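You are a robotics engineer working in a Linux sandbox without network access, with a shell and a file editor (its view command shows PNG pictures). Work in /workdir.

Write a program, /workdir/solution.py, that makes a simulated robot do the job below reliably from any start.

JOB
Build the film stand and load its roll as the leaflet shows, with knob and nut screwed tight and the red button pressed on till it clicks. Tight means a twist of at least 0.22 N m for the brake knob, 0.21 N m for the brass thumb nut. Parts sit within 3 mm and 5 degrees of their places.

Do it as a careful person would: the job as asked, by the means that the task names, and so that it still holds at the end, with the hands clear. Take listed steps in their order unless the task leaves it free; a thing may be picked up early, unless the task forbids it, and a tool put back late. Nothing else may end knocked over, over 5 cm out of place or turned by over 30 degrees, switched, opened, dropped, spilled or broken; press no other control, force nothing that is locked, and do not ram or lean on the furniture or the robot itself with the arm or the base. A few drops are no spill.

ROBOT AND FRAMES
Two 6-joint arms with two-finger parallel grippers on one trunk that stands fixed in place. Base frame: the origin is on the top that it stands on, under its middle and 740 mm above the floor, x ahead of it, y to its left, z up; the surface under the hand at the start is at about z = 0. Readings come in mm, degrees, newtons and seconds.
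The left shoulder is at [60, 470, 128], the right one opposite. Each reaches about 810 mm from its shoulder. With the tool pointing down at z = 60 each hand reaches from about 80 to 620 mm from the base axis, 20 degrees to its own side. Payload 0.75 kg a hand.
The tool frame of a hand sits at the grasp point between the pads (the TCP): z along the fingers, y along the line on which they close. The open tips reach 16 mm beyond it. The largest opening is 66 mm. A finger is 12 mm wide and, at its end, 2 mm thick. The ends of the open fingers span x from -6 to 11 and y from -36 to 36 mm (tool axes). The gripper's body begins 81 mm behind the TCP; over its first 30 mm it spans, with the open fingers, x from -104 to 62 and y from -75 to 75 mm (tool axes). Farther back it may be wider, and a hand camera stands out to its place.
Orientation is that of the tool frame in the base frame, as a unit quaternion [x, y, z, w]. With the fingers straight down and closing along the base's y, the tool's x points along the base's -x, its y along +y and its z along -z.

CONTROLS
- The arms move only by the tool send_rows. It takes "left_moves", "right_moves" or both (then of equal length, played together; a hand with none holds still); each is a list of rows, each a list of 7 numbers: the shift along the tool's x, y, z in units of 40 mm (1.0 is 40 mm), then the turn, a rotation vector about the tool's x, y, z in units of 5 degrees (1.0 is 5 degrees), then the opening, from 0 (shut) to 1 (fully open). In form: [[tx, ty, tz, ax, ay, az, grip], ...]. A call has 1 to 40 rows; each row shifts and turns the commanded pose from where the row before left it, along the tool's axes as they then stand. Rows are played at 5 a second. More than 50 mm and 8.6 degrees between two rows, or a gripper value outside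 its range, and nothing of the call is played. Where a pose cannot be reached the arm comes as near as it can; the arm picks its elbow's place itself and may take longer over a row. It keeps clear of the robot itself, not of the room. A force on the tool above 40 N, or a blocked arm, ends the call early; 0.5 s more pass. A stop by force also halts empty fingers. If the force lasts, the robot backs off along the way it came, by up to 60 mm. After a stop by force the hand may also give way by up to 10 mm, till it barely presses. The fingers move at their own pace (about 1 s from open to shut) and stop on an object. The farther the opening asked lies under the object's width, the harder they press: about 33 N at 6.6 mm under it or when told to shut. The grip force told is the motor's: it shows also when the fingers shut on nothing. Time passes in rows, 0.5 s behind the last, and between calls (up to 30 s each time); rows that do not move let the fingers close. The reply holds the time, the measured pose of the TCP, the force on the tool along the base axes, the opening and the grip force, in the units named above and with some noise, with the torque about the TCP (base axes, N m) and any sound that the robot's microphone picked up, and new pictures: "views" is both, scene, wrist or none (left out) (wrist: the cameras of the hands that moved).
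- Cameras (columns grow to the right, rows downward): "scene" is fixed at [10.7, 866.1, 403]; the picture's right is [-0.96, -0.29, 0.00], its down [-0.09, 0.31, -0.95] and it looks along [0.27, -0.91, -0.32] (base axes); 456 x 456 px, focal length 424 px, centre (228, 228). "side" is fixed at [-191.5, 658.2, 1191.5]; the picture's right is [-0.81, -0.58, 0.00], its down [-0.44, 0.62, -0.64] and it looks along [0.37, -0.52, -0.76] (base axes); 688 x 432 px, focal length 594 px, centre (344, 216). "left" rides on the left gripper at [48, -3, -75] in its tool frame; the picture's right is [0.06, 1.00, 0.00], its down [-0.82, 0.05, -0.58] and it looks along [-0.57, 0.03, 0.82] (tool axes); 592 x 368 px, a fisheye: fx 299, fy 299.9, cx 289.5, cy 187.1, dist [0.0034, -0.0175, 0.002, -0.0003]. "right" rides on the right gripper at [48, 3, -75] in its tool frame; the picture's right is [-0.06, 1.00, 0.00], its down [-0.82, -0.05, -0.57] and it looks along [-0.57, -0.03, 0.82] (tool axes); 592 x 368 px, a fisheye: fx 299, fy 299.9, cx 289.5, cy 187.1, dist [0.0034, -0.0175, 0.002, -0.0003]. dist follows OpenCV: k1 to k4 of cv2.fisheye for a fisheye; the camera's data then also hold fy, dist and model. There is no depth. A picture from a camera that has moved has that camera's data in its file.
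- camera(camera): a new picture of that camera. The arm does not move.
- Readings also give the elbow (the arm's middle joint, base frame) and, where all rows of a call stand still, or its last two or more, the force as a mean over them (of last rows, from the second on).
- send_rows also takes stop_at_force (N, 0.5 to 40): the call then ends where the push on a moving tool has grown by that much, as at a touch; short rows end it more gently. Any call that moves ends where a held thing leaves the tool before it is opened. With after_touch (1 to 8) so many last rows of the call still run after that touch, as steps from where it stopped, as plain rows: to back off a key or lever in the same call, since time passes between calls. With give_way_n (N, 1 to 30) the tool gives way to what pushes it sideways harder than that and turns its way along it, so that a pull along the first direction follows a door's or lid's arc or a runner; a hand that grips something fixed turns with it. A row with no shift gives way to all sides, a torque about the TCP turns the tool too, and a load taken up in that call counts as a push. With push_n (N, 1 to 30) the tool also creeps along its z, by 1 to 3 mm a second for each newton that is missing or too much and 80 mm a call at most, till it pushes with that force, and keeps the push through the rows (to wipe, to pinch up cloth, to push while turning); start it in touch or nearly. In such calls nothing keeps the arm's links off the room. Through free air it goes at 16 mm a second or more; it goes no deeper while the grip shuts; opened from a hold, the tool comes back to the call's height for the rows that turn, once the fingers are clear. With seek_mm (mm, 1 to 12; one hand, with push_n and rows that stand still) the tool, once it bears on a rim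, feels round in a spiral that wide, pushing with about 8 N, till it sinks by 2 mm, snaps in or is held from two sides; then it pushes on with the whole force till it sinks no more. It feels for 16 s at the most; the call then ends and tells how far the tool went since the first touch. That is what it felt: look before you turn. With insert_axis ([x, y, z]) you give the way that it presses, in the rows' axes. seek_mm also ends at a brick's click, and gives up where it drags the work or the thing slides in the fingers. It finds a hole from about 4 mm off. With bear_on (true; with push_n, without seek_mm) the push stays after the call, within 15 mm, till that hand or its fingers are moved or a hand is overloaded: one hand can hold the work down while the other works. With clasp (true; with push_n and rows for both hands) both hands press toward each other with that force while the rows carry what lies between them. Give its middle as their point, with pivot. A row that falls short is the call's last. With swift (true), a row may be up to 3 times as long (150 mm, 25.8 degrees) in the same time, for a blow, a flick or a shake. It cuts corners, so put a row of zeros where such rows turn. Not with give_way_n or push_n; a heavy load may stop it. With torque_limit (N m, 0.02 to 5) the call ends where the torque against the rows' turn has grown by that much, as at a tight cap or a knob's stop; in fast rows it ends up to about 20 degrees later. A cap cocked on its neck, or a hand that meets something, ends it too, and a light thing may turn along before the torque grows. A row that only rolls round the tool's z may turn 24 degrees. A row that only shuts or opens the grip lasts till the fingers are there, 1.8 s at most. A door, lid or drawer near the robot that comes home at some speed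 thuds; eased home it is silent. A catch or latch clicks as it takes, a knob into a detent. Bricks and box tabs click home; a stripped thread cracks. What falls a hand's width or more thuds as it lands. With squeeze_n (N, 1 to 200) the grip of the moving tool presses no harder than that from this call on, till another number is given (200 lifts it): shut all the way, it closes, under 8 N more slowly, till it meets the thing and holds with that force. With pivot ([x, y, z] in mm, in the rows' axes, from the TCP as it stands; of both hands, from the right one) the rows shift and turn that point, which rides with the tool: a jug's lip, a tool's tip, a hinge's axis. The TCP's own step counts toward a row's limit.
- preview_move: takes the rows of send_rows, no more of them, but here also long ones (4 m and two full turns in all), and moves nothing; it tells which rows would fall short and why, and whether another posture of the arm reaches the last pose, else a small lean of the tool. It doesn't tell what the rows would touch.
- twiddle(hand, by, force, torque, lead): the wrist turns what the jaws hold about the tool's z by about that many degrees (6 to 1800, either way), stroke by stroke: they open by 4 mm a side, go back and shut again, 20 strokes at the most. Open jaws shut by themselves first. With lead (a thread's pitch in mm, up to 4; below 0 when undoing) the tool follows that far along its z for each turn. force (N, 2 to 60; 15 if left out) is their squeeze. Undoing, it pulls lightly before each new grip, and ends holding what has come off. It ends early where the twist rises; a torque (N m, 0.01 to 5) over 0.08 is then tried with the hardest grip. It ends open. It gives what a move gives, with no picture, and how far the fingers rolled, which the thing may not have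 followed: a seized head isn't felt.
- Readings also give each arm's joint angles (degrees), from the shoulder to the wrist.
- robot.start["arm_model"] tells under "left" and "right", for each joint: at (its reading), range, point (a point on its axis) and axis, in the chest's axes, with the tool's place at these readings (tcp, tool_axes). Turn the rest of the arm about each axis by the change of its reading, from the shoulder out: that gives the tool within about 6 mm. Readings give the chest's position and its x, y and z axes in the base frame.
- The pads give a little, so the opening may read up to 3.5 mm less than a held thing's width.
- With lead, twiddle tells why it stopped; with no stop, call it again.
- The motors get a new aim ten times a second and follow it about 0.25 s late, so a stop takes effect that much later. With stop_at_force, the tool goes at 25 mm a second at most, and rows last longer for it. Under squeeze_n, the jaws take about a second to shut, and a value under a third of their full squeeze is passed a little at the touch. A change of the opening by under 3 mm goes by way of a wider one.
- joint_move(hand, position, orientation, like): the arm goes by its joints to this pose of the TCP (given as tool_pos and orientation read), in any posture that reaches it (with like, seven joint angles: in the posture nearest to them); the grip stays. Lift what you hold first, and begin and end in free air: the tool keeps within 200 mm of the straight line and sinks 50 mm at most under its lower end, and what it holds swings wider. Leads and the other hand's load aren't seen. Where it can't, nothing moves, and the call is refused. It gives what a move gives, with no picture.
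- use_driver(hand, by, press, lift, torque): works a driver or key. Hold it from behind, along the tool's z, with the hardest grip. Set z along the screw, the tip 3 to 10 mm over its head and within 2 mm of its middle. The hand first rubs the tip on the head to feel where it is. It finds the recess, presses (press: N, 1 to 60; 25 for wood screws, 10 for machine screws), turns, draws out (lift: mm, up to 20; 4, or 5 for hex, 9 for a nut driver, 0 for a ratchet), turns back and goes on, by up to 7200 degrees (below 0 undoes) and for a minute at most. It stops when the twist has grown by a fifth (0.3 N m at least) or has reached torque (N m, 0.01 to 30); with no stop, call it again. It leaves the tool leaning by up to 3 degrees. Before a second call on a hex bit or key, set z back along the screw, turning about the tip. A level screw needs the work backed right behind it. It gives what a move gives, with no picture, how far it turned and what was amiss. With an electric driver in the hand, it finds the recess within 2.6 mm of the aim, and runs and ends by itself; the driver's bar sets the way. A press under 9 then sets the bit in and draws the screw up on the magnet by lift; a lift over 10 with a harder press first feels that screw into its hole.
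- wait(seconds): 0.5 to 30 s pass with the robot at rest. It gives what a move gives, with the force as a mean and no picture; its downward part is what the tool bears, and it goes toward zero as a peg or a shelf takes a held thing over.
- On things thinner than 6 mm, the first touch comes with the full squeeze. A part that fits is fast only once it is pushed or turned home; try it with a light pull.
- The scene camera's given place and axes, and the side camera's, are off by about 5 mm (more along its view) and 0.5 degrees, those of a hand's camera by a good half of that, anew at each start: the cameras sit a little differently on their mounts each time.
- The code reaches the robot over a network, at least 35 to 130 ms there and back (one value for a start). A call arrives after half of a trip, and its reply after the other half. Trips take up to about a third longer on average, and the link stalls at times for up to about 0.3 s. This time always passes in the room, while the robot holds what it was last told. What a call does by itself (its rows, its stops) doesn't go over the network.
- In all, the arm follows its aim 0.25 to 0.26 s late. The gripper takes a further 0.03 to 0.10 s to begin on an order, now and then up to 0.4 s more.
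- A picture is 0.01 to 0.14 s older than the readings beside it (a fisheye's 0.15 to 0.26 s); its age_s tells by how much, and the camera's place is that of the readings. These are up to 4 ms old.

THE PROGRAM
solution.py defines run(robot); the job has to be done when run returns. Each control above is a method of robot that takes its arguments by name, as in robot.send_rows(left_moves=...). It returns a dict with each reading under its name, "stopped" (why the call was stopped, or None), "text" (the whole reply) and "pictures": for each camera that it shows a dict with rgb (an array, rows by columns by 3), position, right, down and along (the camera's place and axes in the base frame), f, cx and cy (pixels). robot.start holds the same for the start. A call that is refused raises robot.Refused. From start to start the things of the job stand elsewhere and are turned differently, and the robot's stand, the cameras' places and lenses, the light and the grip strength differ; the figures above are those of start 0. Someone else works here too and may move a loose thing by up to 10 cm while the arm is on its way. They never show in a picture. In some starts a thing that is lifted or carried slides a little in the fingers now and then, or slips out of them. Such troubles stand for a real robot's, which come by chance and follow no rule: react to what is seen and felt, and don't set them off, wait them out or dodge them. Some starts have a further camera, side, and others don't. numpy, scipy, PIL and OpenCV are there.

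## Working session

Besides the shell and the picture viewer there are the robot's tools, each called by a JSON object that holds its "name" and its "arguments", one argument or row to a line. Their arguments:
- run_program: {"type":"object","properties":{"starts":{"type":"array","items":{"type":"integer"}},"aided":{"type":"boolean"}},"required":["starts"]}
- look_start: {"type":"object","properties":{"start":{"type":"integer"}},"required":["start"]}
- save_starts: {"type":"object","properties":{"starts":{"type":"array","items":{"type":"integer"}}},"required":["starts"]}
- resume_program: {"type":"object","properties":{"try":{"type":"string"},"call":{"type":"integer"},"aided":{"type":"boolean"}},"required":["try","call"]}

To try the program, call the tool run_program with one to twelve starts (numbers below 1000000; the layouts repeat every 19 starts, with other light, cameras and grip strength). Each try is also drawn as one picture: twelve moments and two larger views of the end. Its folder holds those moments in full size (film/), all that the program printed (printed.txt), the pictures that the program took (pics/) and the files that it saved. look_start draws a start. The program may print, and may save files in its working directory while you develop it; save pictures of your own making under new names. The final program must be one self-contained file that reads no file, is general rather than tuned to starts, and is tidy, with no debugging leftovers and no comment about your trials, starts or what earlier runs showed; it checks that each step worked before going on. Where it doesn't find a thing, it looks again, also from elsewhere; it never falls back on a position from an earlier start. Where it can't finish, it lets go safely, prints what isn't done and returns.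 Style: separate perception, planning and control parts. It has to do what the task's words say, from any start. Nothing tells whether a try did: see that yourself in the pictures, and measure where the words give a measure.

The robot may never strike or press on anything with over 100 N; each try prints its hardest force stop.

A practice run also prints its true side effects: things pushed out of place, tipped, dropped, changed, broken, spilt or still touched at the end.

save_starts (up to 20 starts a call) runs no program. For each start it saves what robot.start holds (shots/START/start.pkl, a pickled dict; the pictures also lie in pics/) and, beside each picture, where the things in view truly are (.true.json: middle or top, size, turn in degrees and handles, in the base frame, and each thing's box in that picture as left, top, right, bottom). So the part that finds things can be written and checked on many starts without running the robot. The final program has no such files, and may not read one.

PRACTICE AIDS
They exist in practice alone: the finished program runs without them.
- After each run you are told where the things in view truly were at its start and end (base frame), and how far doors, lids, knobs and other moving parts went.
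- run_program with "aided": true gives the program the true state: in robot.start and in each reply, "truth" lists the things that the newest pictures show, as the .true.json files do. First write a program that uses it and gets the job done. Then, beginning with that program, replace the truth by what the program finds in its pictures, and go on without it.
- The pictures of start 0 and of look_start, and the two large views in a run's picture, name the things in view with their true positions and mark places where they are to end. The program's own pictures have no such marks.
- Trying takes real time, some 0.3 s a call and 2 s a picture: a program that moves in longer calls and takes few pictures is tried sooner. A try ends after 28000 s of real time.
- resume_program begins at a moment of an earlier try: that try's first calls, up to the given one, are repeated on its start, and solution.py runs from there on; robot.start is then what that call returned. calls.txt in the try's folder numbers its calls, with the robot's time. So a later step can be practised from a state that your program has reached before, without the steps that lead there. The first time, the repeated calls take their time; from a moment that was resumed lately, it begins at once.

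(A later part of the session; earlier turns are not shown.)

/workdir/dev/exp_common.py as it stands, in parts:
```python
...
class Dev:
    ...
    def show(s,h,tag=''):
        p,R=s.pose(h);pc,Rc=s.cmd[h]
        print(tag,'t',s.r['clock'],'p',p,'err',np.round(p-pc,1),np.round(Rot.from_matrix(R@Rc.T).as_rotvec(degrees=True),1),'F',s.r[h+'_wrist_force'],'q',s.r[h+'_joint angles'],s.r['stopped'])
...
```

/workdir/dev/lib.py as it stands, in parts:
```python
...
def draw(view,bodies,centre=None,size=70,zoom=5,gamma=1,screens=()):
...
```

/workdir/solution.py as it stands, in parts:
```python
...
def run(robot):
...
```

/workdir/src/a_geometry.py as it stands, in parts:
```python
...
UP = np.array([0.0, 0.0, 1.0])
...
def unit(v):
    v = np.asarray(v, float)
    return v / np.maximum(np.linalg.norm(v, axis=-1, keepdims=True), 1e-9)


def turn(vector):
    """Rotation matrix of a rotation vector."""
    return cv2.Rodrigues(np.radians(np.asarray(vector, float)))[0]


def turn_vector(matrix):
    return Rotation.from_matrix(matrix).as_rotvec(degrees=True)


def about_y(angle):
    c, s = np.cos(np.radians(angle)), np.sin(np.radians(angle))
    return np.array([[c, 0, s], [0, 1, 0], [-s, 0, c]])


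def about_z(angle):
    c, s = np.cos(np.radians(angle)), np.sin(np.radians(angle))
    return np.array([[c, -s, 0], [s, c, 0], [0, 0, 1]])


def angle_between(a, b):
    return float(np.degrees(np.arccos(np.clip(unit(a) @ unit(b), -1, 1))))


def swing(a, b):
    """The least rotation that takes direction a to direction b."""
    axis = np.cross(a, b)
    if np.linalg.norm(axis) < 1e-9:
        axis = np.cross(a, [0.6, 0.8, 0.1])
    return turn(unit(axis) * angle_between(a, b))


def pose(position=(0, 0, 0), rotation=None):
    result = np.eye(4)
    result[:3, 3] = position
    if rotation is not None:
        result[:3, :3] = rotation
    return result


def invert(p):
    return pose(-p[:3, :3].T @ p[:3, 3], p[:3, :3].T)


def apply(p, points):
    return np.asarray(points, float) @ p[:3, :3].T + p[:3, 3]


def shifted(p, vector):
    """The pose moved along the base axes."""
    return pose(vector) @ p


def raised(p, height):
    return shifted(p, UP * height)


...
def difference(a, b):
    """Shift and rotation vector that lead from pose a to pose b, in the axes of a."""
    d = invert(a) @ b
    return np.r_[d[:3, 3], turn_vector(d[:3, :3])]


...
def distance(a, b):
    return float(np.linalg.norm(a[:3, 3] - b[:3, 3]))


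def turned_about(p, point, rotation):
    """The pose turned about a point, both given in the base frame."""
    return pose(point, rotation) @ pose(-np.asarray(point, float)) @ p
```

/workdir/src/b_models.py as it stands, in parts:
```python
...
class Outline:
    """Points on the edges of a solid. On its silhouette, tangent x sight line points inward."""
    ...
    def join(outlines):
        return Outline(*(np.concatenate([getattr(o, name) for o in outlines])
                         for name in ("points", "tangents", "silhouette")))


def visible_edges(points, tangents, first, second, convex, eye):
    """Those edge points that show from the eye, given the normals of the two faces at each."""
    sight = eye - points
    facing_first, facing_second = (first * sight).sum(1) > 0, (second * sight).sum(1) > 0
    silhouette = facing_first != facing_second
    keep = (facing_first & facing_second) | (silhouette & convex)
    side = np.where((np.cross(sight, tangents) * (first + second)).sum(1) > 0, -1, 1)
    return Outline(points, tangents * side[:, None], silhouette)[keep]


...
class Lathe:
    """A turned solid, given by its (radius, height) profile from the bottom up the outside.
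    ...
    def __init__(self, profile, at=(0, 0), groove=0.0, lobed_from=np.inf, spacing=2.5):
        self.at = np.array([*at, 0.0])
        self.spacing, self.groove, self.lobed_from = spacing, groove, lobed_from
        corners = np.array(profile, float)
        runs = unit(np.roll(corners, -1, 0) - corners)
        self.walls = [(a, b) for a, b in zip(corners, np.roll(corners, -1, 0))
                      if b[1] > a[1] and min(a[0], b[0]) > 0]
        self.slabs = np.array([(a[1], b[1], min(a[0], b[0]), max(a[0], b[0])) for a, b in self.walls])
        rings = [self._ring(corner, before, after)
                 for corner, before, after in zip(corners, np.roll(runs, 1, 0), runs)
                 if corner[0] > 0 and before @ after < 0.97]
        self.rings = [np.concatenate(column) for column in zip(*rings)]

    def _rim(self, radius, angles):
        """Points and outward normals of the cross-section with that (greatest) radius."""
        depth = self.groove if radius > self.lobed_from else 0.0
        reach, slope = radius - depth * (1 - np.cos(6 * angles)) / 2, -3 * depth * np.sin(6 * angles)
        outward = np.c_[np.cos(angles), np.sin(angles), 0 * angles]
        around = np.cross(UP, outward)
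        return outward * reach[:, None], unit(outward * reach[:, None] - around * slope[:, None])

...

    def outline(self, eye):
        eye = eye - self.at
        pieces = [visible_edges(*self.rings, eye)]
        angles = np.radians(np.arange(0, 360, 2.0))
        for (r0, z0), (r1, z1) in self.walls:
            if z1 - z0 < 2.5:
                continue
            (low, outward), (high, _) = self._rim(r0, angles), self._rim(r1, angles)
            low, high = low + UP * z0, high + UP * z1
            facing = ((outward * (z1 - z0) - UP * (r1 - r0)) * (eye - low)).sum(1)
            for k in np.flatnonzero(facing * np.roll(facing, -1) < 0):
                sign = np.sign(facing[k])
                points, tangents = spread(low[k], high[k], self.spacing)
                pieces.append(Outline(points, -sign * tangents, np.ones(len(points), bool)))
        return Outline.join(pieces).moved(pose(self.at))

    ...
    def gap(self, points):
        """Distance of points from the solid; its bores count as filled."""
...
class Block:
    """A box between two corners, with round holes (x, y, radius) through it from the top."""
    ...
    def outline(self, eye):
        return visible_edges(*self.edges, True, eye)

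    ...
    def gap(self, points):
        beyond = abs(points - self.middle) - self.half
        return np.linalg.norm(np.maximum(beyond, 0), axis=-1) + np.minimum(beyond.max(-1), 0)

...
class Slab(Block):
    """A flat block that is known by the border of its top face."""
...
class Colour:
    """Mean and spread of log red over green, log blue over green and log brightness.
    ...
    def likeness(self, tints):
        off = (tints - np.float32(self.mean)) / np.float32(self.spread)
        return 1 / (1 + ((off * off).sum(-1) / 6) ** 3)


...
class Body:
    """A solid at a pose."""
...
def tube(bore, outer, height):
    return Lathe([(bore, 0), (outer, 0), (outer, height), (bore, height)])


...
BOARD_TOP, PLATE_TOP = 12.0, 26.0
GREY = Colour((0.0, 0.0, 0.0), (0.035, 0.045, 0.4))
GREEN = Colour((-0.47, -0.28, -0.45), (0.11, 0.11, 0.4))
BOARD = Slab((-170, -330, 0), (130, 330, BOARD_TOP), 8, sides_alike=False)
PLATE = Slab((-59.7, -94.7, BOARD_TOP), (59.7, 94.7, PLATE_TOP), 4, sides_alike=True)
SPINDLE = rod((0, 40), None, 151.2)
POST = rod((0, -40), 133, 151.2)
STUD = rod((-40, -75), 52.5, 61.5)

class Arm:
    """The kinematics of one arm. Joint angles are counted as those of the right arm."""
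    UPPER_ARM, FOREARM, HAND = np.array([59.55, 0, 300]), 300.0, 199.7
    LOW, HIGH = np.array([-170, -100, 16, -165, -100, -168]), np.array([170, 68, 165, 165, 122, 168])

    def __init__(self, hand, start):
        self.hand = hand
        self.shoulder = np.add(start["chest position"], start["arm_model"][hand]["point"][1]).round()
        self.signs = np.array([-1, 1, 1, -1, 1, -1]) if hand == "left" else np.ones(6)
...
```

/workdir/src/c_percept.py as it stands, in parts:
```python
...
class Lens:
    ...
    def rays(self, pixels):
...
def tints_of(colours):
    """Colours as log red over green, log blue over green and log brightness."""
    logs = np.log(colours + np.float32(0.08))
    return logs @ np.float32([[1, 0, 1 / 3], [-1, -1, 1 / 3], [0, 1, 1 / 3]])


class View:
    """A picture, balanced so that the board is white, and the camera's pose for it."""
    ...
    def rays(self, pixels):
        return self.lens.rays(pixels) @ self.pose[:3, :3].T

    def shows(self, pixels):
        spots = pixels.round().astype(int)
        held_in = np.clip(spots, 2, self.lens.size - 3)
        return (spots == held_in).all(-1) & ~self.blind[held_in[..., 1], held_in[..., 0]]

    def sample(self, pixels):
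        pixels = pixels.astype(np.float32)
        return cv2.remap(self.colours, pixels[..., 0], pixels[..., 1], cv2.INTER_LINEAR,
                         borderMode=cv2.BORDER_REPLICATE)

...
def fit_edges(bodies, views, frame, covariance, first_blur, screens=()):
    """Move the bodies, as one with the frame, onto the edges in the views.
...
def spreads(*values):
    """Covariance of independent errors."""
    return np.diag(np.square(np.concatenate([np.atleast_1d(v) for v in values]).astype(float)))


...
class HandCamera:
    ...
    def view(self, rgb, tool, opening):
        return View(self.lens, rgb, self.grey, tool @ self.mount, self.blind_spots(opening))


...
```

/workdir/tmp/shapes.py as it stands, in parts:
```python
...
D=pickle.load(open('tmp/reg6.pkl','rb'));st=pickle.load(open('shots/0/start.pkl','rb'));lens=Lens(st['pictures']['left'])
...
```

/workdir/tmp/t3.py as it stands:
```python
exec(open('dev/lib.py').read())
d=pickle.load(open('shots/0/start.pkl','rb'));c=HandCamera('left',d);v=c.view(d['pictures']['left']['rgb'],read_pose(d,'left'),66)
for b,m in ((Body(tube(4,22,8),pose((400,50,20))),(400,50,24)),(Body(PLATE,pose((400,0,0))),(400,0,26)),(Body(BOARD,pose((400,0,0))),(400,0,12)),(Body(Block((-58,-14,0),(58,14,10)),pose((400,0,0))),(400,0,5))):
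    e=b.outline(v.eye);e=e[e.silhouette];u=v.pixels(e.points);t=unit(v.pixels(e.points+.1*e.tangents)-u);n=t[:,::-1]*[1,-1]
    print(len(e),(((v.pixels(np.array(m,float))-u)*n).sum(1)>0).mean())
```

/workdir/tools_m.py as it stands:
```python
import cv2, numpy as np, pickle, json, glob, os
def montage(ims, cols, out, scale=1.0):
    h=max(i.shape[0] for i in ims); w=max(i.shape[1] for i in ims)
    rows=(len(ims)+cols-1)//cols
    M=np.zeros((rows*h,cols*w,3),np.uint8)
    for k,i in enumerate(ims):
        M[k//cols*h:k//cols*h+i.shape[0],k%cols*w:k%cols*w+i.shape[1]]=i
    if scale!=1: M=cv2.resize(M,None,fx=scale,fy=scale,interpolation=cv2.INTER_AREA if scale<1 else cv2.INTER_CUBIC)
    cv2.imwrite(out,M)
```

```bash
cd /workdir && python3 - <<'E'
s=open('src/b_models.py').read()
i=s.index("class Arm:")
s=s[:i].rstrip()+'''
PEG = Lathe([(0, BOARD_TOP), (6, BOARD_TOP), (6, 26), (0, 26)], at=(60, 170))
WHITE = Colour((0.05, -0.07, 0.5), (0.07, 0.08, 0.4))
LEAFLET = Slab((0, -210, -3), (326, 210, 0), 10, sides_alike=False)
LEAFLET_BEHIND_STAND = pose((148, 0, 0), about_y(-54))
MAST = Lathe([(0, 0), (62, 0), (62, 45), (45, 45), (45, 700), (0, 700)])


@dataclass(eq=False)
class Part:
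    """A part in its own frame: z runs up from its underside, as it is to sit on the stand."""
    name: str
    solid: object
    colour: Colour
    place: tuple            # where the frame's origin belongs, in the stand's frame
    band: tuple             # the heights between which the pads take it
    width: float            # its width there
    reversible: bool = False
    period: float = 0.0     # it looks alike after this turn about z; 0 for any turn
    torque: float = 0.0     # the twist at which it is tight, in N m, if it is screwed on

    @functools.cached_property
    def skin(self):
        return self.solid.skin()

    @property
    def height(self):
        return self.skin[:, 2].max()

    @property
    def radius(self):
        return np.linalg.norm(self.skin[:, :2], axis=1).max()

    @property
    def to_middle(self):
        return pose(UP * self.height / 2)

    def at(self, where):
        return Body(self.solid, where, self.colour)

    def middle(self, where):
        return apply(where, UP * self.height / 2)


ORANGE = Colour((0.85, -0.9, -0.2), (0.15, 0.3, 0.4))
DISC = Part("brake disc", tube(4.5, 22, 8), Colour((0.58, -0.32, -0.5), (0.07, 0.09, 0.5)),
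            (0, 40, 26), (0, 8), 44, reversible=True)
COLLAR = Part("collar", tube(7.5, 12, 16), Colour((0.05, -0.07, 0.25), (0.06, 0.07, 0.5)),
              (0, -40, 26), (0, 16), 24, reversible=True)
LOWER_PLUG = Part("lower core plug",
                  Lathe([(4.5, 0), (28, 0), (28, 8), (18.7, 8), (18.7, 19), (15.5, 23), (4.5, 23)]),
                  Colour((0.01, 0.02, -1.15), (0.07, 0.07, 0.25)), (0, 40, 34), (8, 19), 37.4)
ROLL = Part("film roll",
            Lathe([(19, 0), (22, 0), (22, 2.4), (28.8, 2.4), (28.8, 77.6), (22, 77.6), (22, 80), (19, 80)]),
            Colour((0.06, -0.04, 0.2), (0.07, 0.08, 0.4)), (0, 40, 42), (3, 77), 57.6, reversible=True)
UPPER_PLUG = Part("upper core plug",
                  Lathe([(4.4, 0), (15.5, 0), (18.7, 4), (18.7, 15), (28, 15), (28, 25), (4.4, 25)]),
                  ORANGE, (0, 40, 107), (15, 25), 56)
ROLLER = Part("guide roller", tube(7.5, 14, 88), Colour((-0.3, 0.88, -0.7), (0.18, 0.2, 0.45)),
              (0, -40, 42), (0, 88), 28, reversible=True)
BAR = Part("bridge bar", Block((-14, -58, 0), (14, 58, 10), holes=[(0, 40, 4.6), (0, -40, 4.6)]),
           Colour((0.06, -0.03, 0.2), (0.07, 0.08, 0.7)), (0, 0, 133), (0, 10), 28, reversible=True, period=180)
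KNOB = Part("brake knob",
            Lathe([(4, 0), (10, 0), (10, 8), (22.3, 8), (22.3, 22), (0, 22)], groove=4, lobed_from=15),
            ORANGE, (0, 40, 143), (8, 22), 37, period=60, torque=0.22)
NUT = Part("brass thumb nut", Lathe([(4.2, 0), (8, 0), (8, 5), (14.7, 5), (14.7, 16), (4.2, 16)]),
           Colour((0.33, -0.95, -0.6), (0.1, 0.2, 0.55)), (0, -40, 143), (5, 16), 29.4, torque=0.21)
BUTTON = Part("red button", Lathe([(4, 0), (11, 0), (11, 14), (8, 15.5), (4, 16.6), (0, 17)]),
              Colour((1.35, -0.11, -0.7), (0.2, 0.1, 0.45)), (-40, -75, 52.5), (0, 14), 22)
PARTS = (DISC, COLLAR, LOWER_PLUG, ROLL, UPPER_PLUG, ROLLER, BAR, KNOB, NUT, BUTTON)


'''+s[i:]
open('src/b_models.py','w').write(s)
E
cat > tmp/t7.py <<'E'
__name__='x';exec(open('tmp/shapes.py').read())
ims=[]
for s,O in D.items():
    V=[o['view'] for o in O if not o['part']];S=O[0]['S'];fr=S@LEAFLET_BEHIND_STAND
    f=fit_edges([Body(LEAFLET,fr,WHITE)],V,fr,spreads([6,20,6],[2,2,2]),20);r=invert(S)@f.pose
    print(s,r[:3,3],turn_vector(r[:3,:3]),f.support,[t['centre'] for o in O for t in o['truth'] if 'leaflet' in t['name']][0],S[:2,3])
    if s in (0,18): ims+=[draw(v,[Body(LEAFLET,f.pose)]) for v in (V[0],V[3],V[4])]
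montage(ims,3,'tmp/a.png')
E
python3 tmp/t7.py
```

```text
0 [143.52   0.05   5.15] [ -0.1  -59.59  -0.06] 0.9477244349703688 [643.0, 0.0, 133.0] [403.   0.]
2 [143.38  -0.2    5.55] [ -0.01 -60.09  -0.05] 0.9467438216741707 [593.0, -50.0, 133.0] [353. -50.]
11 [146.28  17.65   5.03] [ -0.34 -60.14  -0.45] 0.9683080625713987 [545.0, 18.0, 133.0] [303.   0.]
13 [147.21 -12.86   4.92] [  0.07 -60.29   0.08] 0.9796149547630083 [646.0, -12.0, 133.0] [403.   0.]
16 [143.55  -0.28   5.34] [ -0.1  -60.38   0.02] 0.9321963787209423 [593.0, 0.0, 133.0] [353.   0.]
18 [143.95  -0.36   3.63] [ -0.07 -60.12   0.02] 0.8889659223051122 [643.0, 0.0, 133.0] [403.   0.]
```

View /workdir/tmp/a.png

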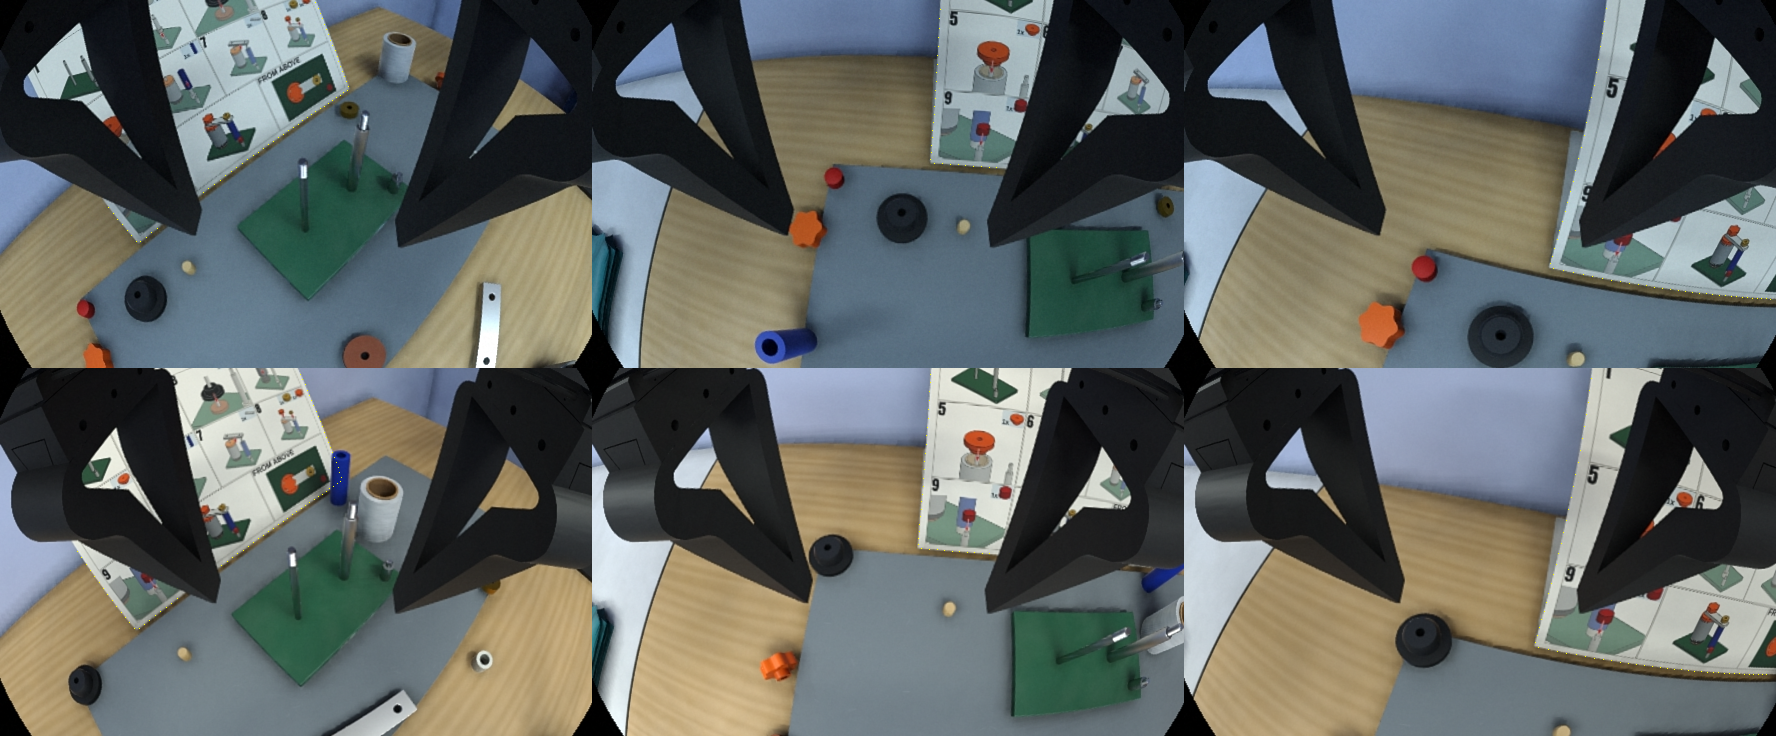

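```bash
cd /workdir && python3 - <<'E'
s=open('src/b_models.py').read()
s=s.replace('LEAFLET = Slab((0, -210, -3), (326, 210, 0), 10','LEAFLET = Slab((0, -210, -80), (300, 210, 0), 10').replace('pose((148, 0, 0), about_y(-54))','pose((145, 0, 5), about_y(-60))')
open('src/b_models.py','w').write(s)
E
cat > src/d_scene.py <<'E'


@dataclass
class Sighting:
    """A part's pose as the pictures show it."""
    pose: np.ndarray
    support: float
    count: int
    level: bool

    @property
    def evidence(self):
        return self.count * (self.support - 0.55)


class Scene:
    """What is known of the room: the stand, the leaflet, and each part, loose or mounted."""

    def __init__(self, stand):
        self.stand, self.leaflet = stand, stand @ LEAFLET_BEHIND_STAND
        self.loose, self.mounted = {}, {}

    def place_of(self, part):
        return self.stand @ pose(part.place)

    def base(self):
        return [Body(BOARD, self.stand, GREY), Body(PLATE, self.stand, GREEN)]

    def rods(self):
        return [Body(solid, self.stand) for solid in (SPINDLE, POST, STUD)]

    def furniture(self):
        return [Body(PEG, self.stand), Body(LEAFLET, self.leaflet, WHITE), Body(MAST, np.eye(4))]

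    def parts(self, but=None):
        return [part.at(where) for part, where in {**self.loose, **self.mounted}.items() if part is not but]

    def bodies(self, but=None):
        return self.base() + self.rods() + self.furniture() + self.parts(but)

    def ground(self, points):
        """Height of the table, the board or the plate under the points."""
        flat = abs(apply(invert(self.stand), points)[..., None, :2] - [BOARD.middle[:2], PLATE.middle[:2]])
        return ((flat < [BOARD.half[:2], PLATE.half[:2]]).all(-1) * [BOARD_TOP, PLATE_TOP]).max(-1)

    def settled(self, part, where):
        """The pose moved up or down until the part rests on the ground."""
        points = apply(where, part.skin)
        return raised(where, (self.ground(points) - points[:, 2]).max())

    def is_work_area(self, point):
        along, across, _ = apply(invert(self.leaflet), point)
        under_leaflet = abs(across) < 210 and apply(invert(self.stand), point)[0] > 150
        return 20 < point[0] < 720 and abs(point[1]) < 560 and np.hypot(*point[:2]) > 60 and not under_leaflet


def register(view, tool, covariance, scene, held=()):
    """The tool's true pose, by the stand's edges in the view; None if they do not tell it."""
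    deviation = np.sqrt(np.diag(covariance))
    blur = float(np.clip(deviation[:3].max() + 3 * deviation[3:].max(), 2.5, 20))
    landmarks = scene.base() + [part.at(where) for part, where in scene.mounted.items() if not part.period]
    screens = [*held, *scene.furniture(), *(part.at(where) for part, where in scene.loose.items()),
               *(part.at(where) for part, where in scene.mounted.items() if part.period)]
    fit = fit_edges(landmarks + (scene.rods() if blur < 5 else []), [view], tool, covariance, blur, screens)
    if fit.count < 25 or fit.support < 0.5:
        return None
    return Fit(tool @ invert(fit.pose) @ tool, fit.covariance, fit.support, fit.count)


def board_colour(view, scene):
    """The colour of the board in the picture; None if too little of it shows."""
    grid = np.mgrid[-160:121:8, -320:321:8, 12:13].reshape(3, -1).T
    pixels = view.pixels(apply(scene.stand, grid[PLATE.gap(grid) > 20]))
    columns, rows = pixels[view.shows(pixels)].round().astype(int).T
    return np.median(view.rgb[rows, columns], axis=0) if len(rows) > 600 else None


def find_stand(view):
    """The rough pose of the stand, from the green of its plate; None if it does not show."""
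    cell, (width, length) = 4.0, 2 * PLATE.half[:2]
    xs, ys = np.meshgrid(np.arange(100, 660, cell), np.arange(-360, 360, cell), indexing="ij")
    pixels = view.pixels(np.dstack([xs, ys, np.full(xs.shape, PLATE_TOP)]))
    green = np.float32(np.where(view.shows(pixels), 2 * GREEN.likeness(tints_of(view.sample(pixels))) - 1, 0))
    offsets = np.moveaxis(np.mgrid[-34:35, -34:35, :1][..., 0], 0, -1) * cell
    best = (0.35, None)
    for yaw in range(-88, 92, 4):
        outside = (abs(offsets @ about_z(yaw))[..., :2] - (width / 2, length / 2)).max(-1)
        kernel = np.float32((outside < 0) - 0.7 * ((outside > 4) & (outside < 20))) / (outside < 0).sum()
        match = cv2.filter2D(green, -1, kernel, borderType=cv2.BORDER_CONSTANT)
        spot = np.unravel_index(match.argmax(), match.shape)
        if match[spot] > best[0]:
            best = match[spot], pose((xs[spot], ys[spot], 0), about_z(yaw))
    return best[1]


def resting_turns(part, upright_only):
    """The ways in which the part may be turned as it lies about."""
    spins = np.arange(0, part.period, 10) if part is BAR else [0, 20, 40] if part.period else [0]
    upright = [about_z(spin) for spin in spins]
    if upright_only:
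        return upright
    if part is BAR:
        return [about_z(yaw) @ turn(tilt) for yaw in range(0, 360, 10) for tilt in ((8, 0, 0), (0, 25, 0), (0, 90, 0))]
    tilts = (25, 55, 90) if part.reversible else (25, 55, 90, 125, 155)
    return (upright + [r @ about_y(180) for r in upright if not part.reversible]
            + [about_z(yaw) @ about_y(tilt) for tilt in tilts for yaw in range(0, 360, 20 if tilt == 90 else 30)
               if not (part.reversible and tilt == 90 and yaw >= 180)])


class Finder:
    """Searches views for loose parts: templates of their edges give guesses, which are then fitted."""
    TILE, BINS, MARGIN = 48, 8, 200

    def __init__(self, views, scene):
        self.views, self.scene = views, scene
        self.edges = [self._edge_maps(view) for view in views]

    def _edge_maps(self, view):
        """Strength and direction (as a bin) of the edges that the stand does not account for."""
        contrast = view.colours @ View.CONTRAST
        dx, dy = (cv2.Sobel(contrast, cv2.CV_32F, k, 1 - k) / 8 for k in (1, 0))
        xx, xy, yy = (dx * dx).sum(-1), (dx * dy).sum(-1), (dy * dy).sum(-1)
        strength = np.maximum(np.sqrt(np.hypot(xx - yy, 2 * xy)) - 1.5 * view.grain, 0) / (contrast[..., 0] + 0.4)
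        strength = np.float32(strength / (strength + 0.02) * ~view.blind)
        for body in self.scene.base() + self.scene.parts():
            pixels = view.pixels(body.outline(view.eye).points)
            for column, row in pixels[view.shows(pixels)].round().astype(int):
                cv2.circle(strength, (column, row), 3, 0, -1)
        return strength, np.arctan2(2 * xy, xx - yy) / 2 / np.pi * self.BINS

    def _guesses(self, part, view, strength, direction, turns):
        like = cv2.dilate(part.colour.likeness(tints_of(view.colours)), np.ones((7, 7)))
        strength, half = strength * like, self.TILE // 2
        maps = [cv2.dilate(np.float32(strength * (abs((direction - k + 4) % self.BINS - 4) < 0.9)), np.ones((4, 4)))
                for k in range(self.BINS)]
        maps = np.pad(np.uint8(np.where(view.blind, 0.3, maps) * 100), ((0, 0), *[(self.MARGIN + half,) * 2] * 2))
        windows = np.lib.stride_tricks.sliding_window_view(maps, (self.TILE, self.TILE), (1, 2))
        for tile in itertools.product(*(range(half, size, self.TILE) for size in view.lens.size)):
            middle = self._over_ground(view, tile, part.height / 2)
            if middle is None:
                continue
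            size = view.lens.focal[0] * max(part.radius, part.height / 2) / np.linalg.norm(middle - view.eye)
            low, high = np.maximum(np.subtract(tile, half + int(size)), 0), np.add(tile, half + int(size))
            if strength[low[1]:high[1], low[0]:high[0]].sum() < 3 * size:
                continue
            for rotation in turns:
                edges = part.at(pose(middle, rotation) @ invert(part.to_middle)).outline(view.eye)
                edges = edges[::1 + len(edges) // 70]
                pixels = view.pixels(edges.points)
                along = view.pixels(edges.points + 0.1 * edges.tangents) - pixels
                bins = np.round(np.arctan2(along[:, 0], -along[:, 1]) / np.pi * self.BINS).astype(int) % self.BINS
                columns, rows = np.clip(pixels.round().astype(int) + self.MARGIN, 0, view.lens.size + 2 * self.MARGIN).T
                scores = windows[bins, rows, columns].mean(0) / 100
                row, column = np.unravel_index(scores.argmax(), scores.shape)
                lift = -apply(pose(rotation=rotation), part.skin - UP * part.height / 2)[:, 2].min()
                found = self._over_ground(view, np.add(tile, (column - half, row - half)), lift)
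                if scores[row, column] > 0.25 and found is not None and self.scene.is_work_area(found):
                    yield scores[row, column], pose(found, rotation)

    def _over_ground(self, view, pixel, lift):
        """The point on a pixel's ray that lies so high over the ground; None if that is far away."""
        ray, ground = view.rays(np.array(pixel, float)), BOARD_TOP / 2
        for _ in range(2):
            reach = (view.eye[2] - ground - lift) / max(-ray[2], 1e-3)
            point = view.eye + ray * reach
            ground = self.scene.ground(point)
        return point if 40 < reach < 560 else None

    def find(self, part, upright_only):
        """The best sighting of the part; None if there is no good one."""
        turns = resting_turns(part, upright_only)
        guesses = [guess for view, maps in zip(self.views, self.edges) for guess in self._guesses(part, view, *maps, turns)]
        chosen = []
        for _, middle in sorted(guesses, key=lambda guess: -guess[0]):
            near = [other for other in chosen if distance(other, middle) < 14]
            if len(near) < 5 and all(np.linalg.norm(difference(other, middle)[3:]) > 12 for other in near):
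                chosen.append(middle)
            if len(chosen) == (8 if upright_only else 16):
                break
        sightings = [sight(part, middle @ invert(part.to_middle), self.views, self.scene, 6, 12) for middle in chosen]
        return max((s for s in sightings if s.support > 0.62), key=lambda s: s.evidence, default=None)


def fit_part(part, where, views, shift, tilt, spin, screens):
    """Fit a part near a pose, given how far off that may be (shift: along the base axes)."""
    frame = pose(part.middle(where))
    axis = where[:3, 2:3]
    covariance = spreads(np.broadcast_to(shift, 3), [tilt] * 3)
    covariance[3:, 3:] += ((spin if part.period else 0.01) ** 2 - tilt ** 2) * axis @ axis.T
    views = [view for view in views if np.linalg.norm(view.eye - frame[:3, 3]) < 560] or views
    nearest = min(np.linalg.norm(view.eye - frame[:3, 3]) for view in views)
    blur = float(np.clip(300 * (np.max(shift) + np.radians(tilt) * part.radius / 2) / nearest, 2, 9))
    fit = fit_edges([part.at(where)], views, frame, covariance, blur, screens)
    return Fit(fit.pose @ invert(frame) @ where, fit.covariance, fit.support, fit.count)


def sight(part, where, views, scene, shift, tilt):
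    """Fit a loose part near a pose. It has to rest on the ground, and is taken as level if it can be."""
    screens = scene.rods() + scene.furniture() + scene.parts(but=part)
    fit = fit_part(part, where, views, shift, tilt, 12, screens)
    axis, eye = fit.pose[:3, 2], min((view.eye for view in views), key=lambda e: np.linalg.norm(e - where[:3, 3]))
    hovering = fit.pose[2, 3] - scene.settled(part, fit.pose)[2, 3]
    sighting = Sighting(fit.pose, fit.support * (1 if abs(hovering) < 4 else 0.85 if -7 < hovering < 25 else 0.5),
                        fit.count, False)
    if abs(axis[2]) > np.cos(np.radians(10)):
        level = turned_about(fit.pose, part.middle(fit.pose), swing(axis, UP * np.sign(axis[2])))
        ray = part.middle(level) - eye
        level = shifted(level, ray / ray[2] * (scene.settled(part, level)[2, 3] - level[2, 3]))
        fit = fit_part(part, level, views, (2, 2, 0.7), 0.3, 5, screens)
        if fit.support > sighting.support - 0.02:
            sighting = Sighting(fit.pose, fit.support, fit.count, True)
    if part.reversible and sighting.pose[2, 2] < 0:
        sighting.pose = sighting.pose @ pose(UP * part.height, about_y(180))
    return sighting


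def find_parts(parts, views, scene):
    """Put those of the parts that the views show into the scene: the plain upright ones first."""
    for upright_only, needed in ((True, 0.84), (False, 0.62)):
        finder = Finder(views, scene)
        found = {part: finder.find(part, upright_only) for part in parts if part not in scene.loose}
        for part in sorted(filter(found.get, found), key=lambda part: -found[part].support):
            middle = part.middle(found[part].pose)
            if found[part].support > needed and all(body.gap(middle) > 0 for body in scene.parts()):
                scene.loose[part] = found[part].pose
                print(part.name, upright_only, round(found[part].support, 2), found[part].count, found[part].level)
E
cat >> dev/lib.py <<'E'
TN={'film roll':'bundling film roll','red button':'film catch button'}
def tname(p): return TN.get(p.name,p.name)
E
cat > tmp/t8.py <<'E'
__name__='x';exec(open('tmp/shapes.py').read())
for s in map(int,sys.argv[1:]):
    O=D[s];V=[o['view'] for o in O if not o['part']];sc=Scene(O[0]['S']);T={}
    for o in O:
        if not o['part']: T.update({t['name']:t for t in o['truth']})
    print('== start',s,find_stand(V[0])[:2,3],find_stand(V[5])[:2,3],turn_vector(find_stand(V[5])[:3,:3]))
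    t=time.time();find_parts(PARTS,V,sc);print('time',time.time()-t)
    for p in PARTS:
        t=T.get(tname(p))
        if p in sc.loose: w=sc.loose[p];print('   ',p.name,p.middle(w)-t['centre'],'tilt %.0f'%angle_between(w[:3,2],UP),t['tilt'])
        else: print('   ',p.name,'MISSING',t)
E
python3 tmp/t8.py 0 13
```

```text
== start 0 [404.   0.] [404.   0.] [0. 0. 0.]
collar False 0.86 172 False
brake disc False 0.83 437 True
brass thumb nut False 0.82 496 True
red button False 0.81 268 True
brake knob False 0.79 495 False
bridge bar False 0.78 879 True
upper core plug False 0.72 445 False
time 120.40238499641418
    brake disc [ 0.07 -0.39  1.92] tilt 0 0
    collar [-0.7   0.42  1.61] tilt 4 0
    lower core plug MISSING {'name': 'lower core plug', 'centre': [469.0, 238.0, 24.0], 'size': [56.0, 56.0, 23.0], 'yaw': -46.0, 'tilt': 0, 'foot_top_z': [12.0, 35.0]}
    film roll MISSING {'name': 'bundling film roll', 'centre': [513.0, -300.0, 52.0], 'size': [58.0, 58.0, 80.0], 'yaw': 158.0, 'tilt': 0, 'foot_top_z': [12.0, 92.0]}
    upper core plug [ 0.56 -0.3  -0.82] tilt 51 51
    guide roller MISSING {'name': 'guide roller', 'centre': [321.0, 328.0, 56.0], 'size': [28.0, 28.0, 88.0], 'yaw': 98.0, 'tilt': 0, 'foot_top_z': [12.0, 100.0]}
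    bridge bar [0.18 0.77 1.78] tilt 0 0
    brake knob [-0.02  0.96 -0.81] tilt 12 11
    brass thumb nut [ 0.21 -0.04  0.43] tilt 0 0
    red button [ 0.26  0.45 -0.57] tilt 0 0
== start 13 [404.   0.] [404.   0.] [0. 0. 0.]
upper core plug False 0.81 158 False
brass thumb nut False 0.78 492 True
collar False 0.77 167 True
brake disc False 0.76 360 True
bridge bar False 0.7 679 False
red button False 0.69 255 True
film roll False 0.64 440 True
time 110.07488250732422
    brake disc [1.09 0.64 1.08] tilt 0 0
    collar [0.67 1.12 0.18] tilt 0 0
    lower core plug MISSING {'name': 'lower core plug', 'centre': [369.0, 169.0, 24.0], 'size': [56.0, 56.0, 23.0], 'yaw': 53.0, 'tilt': 0, 'foot_top_z': [12.0, 35.0]}
    film roll [-0.05  0.75  0.54] tilt 0 0
    upper core plug [ 0.15 -1.17  0.01] tilt 4 0
    guide roller MISSING {'name': 'guide roller', 'centre': [621.0, 386.0, 14.0], 'size': [28.0, 28.0, 88.0], 'yaw': -6.0, 'tilt': 90, 'foot_top_z': [-1.0, 29.0]}
    bridge bar [-0.65 -0.82  1.87] tilt 4 0
    brake knob MISSING {'name': 'brake knob', 'centre': [218.0, 213.0, 18.0], 'size': [42.0, 36.0, 22.0], 'yaw': -78.0, 'tilt': 90, 'foot_top_z': [-9.0, 46.0]}
    brass thumb nut [0.57 0.12 0.12] tilt 0 0
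    red button [ 0.19 -0.1  -0.38] tilt 0 0
```

```bash
cd /workdir && cat > tmp/t9.py <<'E'
__name__='x';exec(open('tmp/shapes.py').read())
import cProfile,pstats
s=0;O=D[s];V=[o['view'] for o in O if not o['part']];sc=Scene(O[0]['S']);T={}
for o in O:
    if not o['part']: T.update({t['name']:t for t in o['truth']})
for p in PARTS:
    t=T[tname(p)]
    if t['tilt']: continue
    w=pose(t['centre'],about_z(t['yaw']+90))@invert(p.to_middle);g=sight(p,w,V,sc,6,12)
    print(p.name,round(g.support,2),g.count,g.level,p.middle(g.pose)-t['centre'],[(round(f.support,2),f.count) for f in (fit_part(p,g.pose,[v],1,.3,1,sc.rods()+sc.furniture()) for v in V) if f.count])
F=Finder(V,sc);cProfile.run('r=F.find(ROLLER,True);r2=F.find(COLLAR,False)','tmp/prof');print(r,r2);pstats.Stats('tmp/prof').sort_stats('cumtime').print_stats(16)
E
python3 tmp/t9.py | cut -c1-200
```

```text
brake disc 0.83 435 True [ 0.06 -0.41  1.92] [(0.96, 64), (0.91, 97), (0.9, 97), (0.93, 40), (0.9, 100), (0.77, 36)]
collar 0.84 196 False [-0.27  0.45  1.36] [(0.82, 75), (0.86, 74), (0.89, 47)]
lower core plug 0.62 1311 True [ 0.47  0.15 -0.55] [(0.64, 236), (0.63, 218), (0.58, 236), (0.61, 232), (0.76, 177), (0.61, 212), (0.62, 184)]
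film roll 0.58 1433 True [0.23 0.06 0.76] [(0.53, 297), (0.59, 295), (0.56, 279), (0.63, 294), (0.58, 292), (0.67, 280)]
guide roller 0.53 301 True [-0.34  0.4   0.24] [(0.44, 47), (0.51, 114), (0.59, 140)]
bridge bar 0.78 879 True [0.18 0.77 1.78] [(0.72, 170), (0.79, 208), (0.68, 97), (0.94, 168), (0.83, 142), (0.83, 98)]
brass thumb nut 0.81 501 True [ 0.21 -0.04  0.43] [(0.87, 75), (0.77, 58), (0.89, 65), (0.8, 75), (0.86, 75), (0.81, 75), (0.87, 74)]
red button 0.81 268 True [ 0.26  0.45 -0.58] [(0.81, 53), (0.82, 54), (0.82, 54), (0.8, 54), (0.8, 53), (0.72, 54)]
None Sighting(pose=array([[  -1.  ,    0.01,    0.07,  301.77],
       [  -0.01,   -1.  ,   -0.02, -212.39],
       [   0.07,   -0.02,    1.  ,   13.63],
       [   0.  ,    0.  ,    0.  ,    1.  ]]), support=0.8606983501049016, count=172, level=False)
Wed Dec 23 11:42:15 2026    tmp/prof

         11732159 function calls (11697703 primitive calls) in 13.049 seconds

   Ordered by: cumulative time
   List reduced from 235 to 16 due to restriction <16>

   ncalls  tottime  percall  cumtime  percall filename:lineno(function)
        1    0.000    0.000   13.068   13.068 {built-in method builtins.exec}
        1    0.002    0.002   13.068   13.068 <string>:1(<module>)
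        2    0.008    0.004   13.066    6.533 /workdir/src/d_scene.py:169(find)
     7444    1.215    0.000   11.814    0.002 /workdir/src/d_scene.py:131(_guesses)
    17228    0.074    0.000    7.852    0.000 /workdir/src/b_models.py:197(outline)
    17228    0.527    0.000    6.637    0.000 /workdir/src/b_models.py:80(outline)
    34456    0.837    0.000    3.091    0.000 /workdir/src/b_models.py:65(_rim)
       24    0.001    0.000    1.236    0.052 /workdir/src/d_scene.py:197(sight)
       35    0.002    0.000    1.230    0.035 /workdir/src/d_scene.py:184(fit_part)
       35    0.035    0.001    1.223    0.035 /workdir/src/c_percept.py:126(fit_edges)
    17228    0.257    0.000    1.198    0.000 /workdir/src/b_models.py:28(visible_edges)
     1013    0.025    0.000    1.135    0.001 /workdir/src/c_percept.py:107(edge_matches)
    18135    0.110    0.000    1.085    0.000 /workdir/src/d_scene.py:160(_over_ground)
   359058    1.066    0.000    1.066    0.000 {method 'reduce' of 'numpy.ufunc' objects}
```

```bash
cd /workdir && python3 - <<'E'
s=open('src/a_geometry.py').read()
s=s.replace('''def turn(vector):''','''def cross(a, b):
    """The cross product along the last axis; quicker than numpy's for small arrays."""
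    a, b = np.asarray(a), np.asarray(b)
    return a[..., [1, 2, 0]] * b[..., [2, 0, 1]] - a[..., [2, 0, 1]] * b[..., [1, 2, 0]]


def turn(vector):''').replace('np.cross(','cross(')
open('src/a_geometry.py','w').write(s)
s=open('src/b_models.py').read().replace('np.cross(','cross(')
a=s.index("        angles = np.radians(np.arange(0, 360, 2.0))\n        for (r0, z0)");b=s.index("        return Outline.join(pieces)")
s=s[:a]+'''        for low, high, normals, shares in self.mantles:
            facing = (normals * (eye - low)).sum(1)
            for k in np.flatnonzero(facing[:-1] * facing[1:] < 0):
                rise = high[k] - low[k]
                pieces.append(Outline(low[k] + shares * rise, np.sign(facing[k]) * unit(rise) + 0 * shares,
                                      np.ones(len(shares), bool)))
'''+s[b:]
s=s.replace('''        self.rings = [np.concatenate(column) for column in zip(*rings)]
''','''        self.rings = [np.concatenate(column) for column in zip(*rings)]
        self.mantles = [self._mantle(a, b) for a, b in self.walls if b[1] - a[1] > 2.5]
''').replace('''    def outline(self, eye):
        eye = eye - self.at
''','''    def _mantle(self, low, high):
        angles = np.radians(np.arange(0, 361, 2.0))
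        (bottom, outward), (top, _) = self._rim(low[0], angles), self._rim(high[0], angles)
        count = round((high[1] - low[1]) / self.spacing)
        normals = outward * (high[1] - low[1]) - UP * (high[0] - low[0])
        return bottom + UP * low[1], top + UP * high[1], normals, (np.arange(count)[:, None] + 0.5) / count

    def outline(self, eye):
        eye = eye - self.at
''')
open('src/b_models.py','w').write(s)
s=open('src/c_percept.py').read().replace('np.cross(','cross(');open('src/c_percept.py','w').write(s)
E
python3 tmp/t3.py; python3 tmp/t9.py | cut -c1-200 | head -9;  python3 tmp/t8.py 0 13
```

```text
67 0.9104477611940298
107 1.0
240 1.0
122 1.0
brake disc 0.87 435 True [ 0.1  -0.41  1.92] [(0.99, 64), (0.96, 97), (0.94, 97), (0.99, 40), (0.95, 100), (0.84, 36)]
collar 0.86 196 False [-0.28  0.43  1.37] [(0.84, 75), (0.87, 74), (0.92, 47)]
lower core plug 0.64 1311 True [ 0.48  0.15 -0.54] [(0.66, 236), (0.67, 218), (0.6, 236), (0.62, 232), (0.77, 177), (0.64, 212), (0.64, 184)]
film roll 0.72 1433 True [0.23 0.07 0.76] [(0.68, 297), (0.74, 295), (0.72, 279), (0.78, 294), (0.71, 292), (0.78, 280)]
guide roller 0.95 301 True [-0.34  0.4   0.24] [(1.0, 47), (0.94, 114), (0.96, 140)]
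bridge bar 0.78 879 True [0.18 0.77 1.78] [(0.72, 170), (0.79, 208), (0.68, 97), (0.94, 168), (0.83, 142), (0.83, 98)]
brass thumb nut 0.88 499 True [ 0.21 -0.03  0.43] [(0.96, 75), (0.82, 58), (0.96, 65), (0.85, 75), (0.95, 75), (0.9, 75), (0.96, 74)]
red button 0.98 268 True [ 0.26  0.52 -0.62] [(0.98, 53), (1.0, 54), (1.0, 54), (0.97, 54), (0.95, 53), (0.89, 54)]
Sighting(pose=array([[  1.  ,  -0.  ,  -0.  , 320.66],
== start 0 [404.   0.] [404.   0.] [0. 0. 0.]
red button True 0.98 268 True
guide roller True 0.96 301 True
brass thumb nut True 0.88 503 True
brake knob True 0.88 491 False
brake disc True 0.87 439 True
collar False 0.84 196 True
bridge bar False 0.78 879 True
upper core plug False 0.78 446 False
film roll False 0.72 1433 True
time 60.446242570877075
    brake disc [ 0.09 -0.38  1.94] tilt 0 0
    collar [0.06 0.3  0.48] tilt 0 0
    lower core plug MISSING {'name': 'lower core plug', 'centre': [469.0, 238.0, 24.0], 'size': [56.0, 56.0, 23.0], 'yaw': -46.0, 'tilt': 0, 'foot_top_z': [12.0, 35.0]}
    film roll [0.25 0.06 0.73] tilt 0 0
    upper core plug [ 0.56 -0.37 -0.96] tilt 51 51
    guide roller [-0.34  0.4   0.25] tilt 0 0
    bridge bar [0.18 0.77 1.78] tilt 0 0
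    brake knob [ 0.11  1.12 -1.09] tilt 12 11
    brass thumb nut [ 0.21 -0.03  0.42] tilt 0 0
    red button [ 0.26  0.51 -0.61] tilt 0 0
== start 13 [404.   0.] [404.   0.] [0. 0. 0.]
upper core plug True 0.86 158 False
brass thumb nut True 0.86 492 True
guide roller False 0.84 555 False
red button False 0.82 255 True
film roll False 0.81 439 True
brake disc False 0.79 360 True
collar False 0.78 167 True
bridge bar False 0.7 679 False
time 67.93483209609985
    brake disc [1.03 0.56 1.  ] tilt 0 0
    collar [0.66 1.12 0.19] tilt 0 0
    lower core plug MISSING {'name': 'lower core plug', 'centre': [369.0, 169.0, 24.0], 'size': [56.0, 56.0, 23.0], 'yaw': 53.0, 'tilt': 0, 'foot_top_z': [12.0, 35.0]}
    film roll [-0.11  0.74  0.51] tilt 0 0
    upper core plug [ 0.15 -1.1   0.11] tilt 4 0
    guide roller [1.09 0.22 0.82] tilt 90 90
    bridge bar [-0.65 -0.82  1.87] tilt 4 0
    brake knob MISSING {'name': 'brake knob', 'centre': [218.0, 213.0, 18.0], 'size': [42.0, 36.0, 22.0], 'yaw': -78.0, 'tilt': 90, 'foot_top_z': [-9.0, 46.0]}
    brass thumb nut [0.59 0.15 0.1 ] tilt 0 0
    red button [-0.06  0.17 -0.14] tilt 0 0
```

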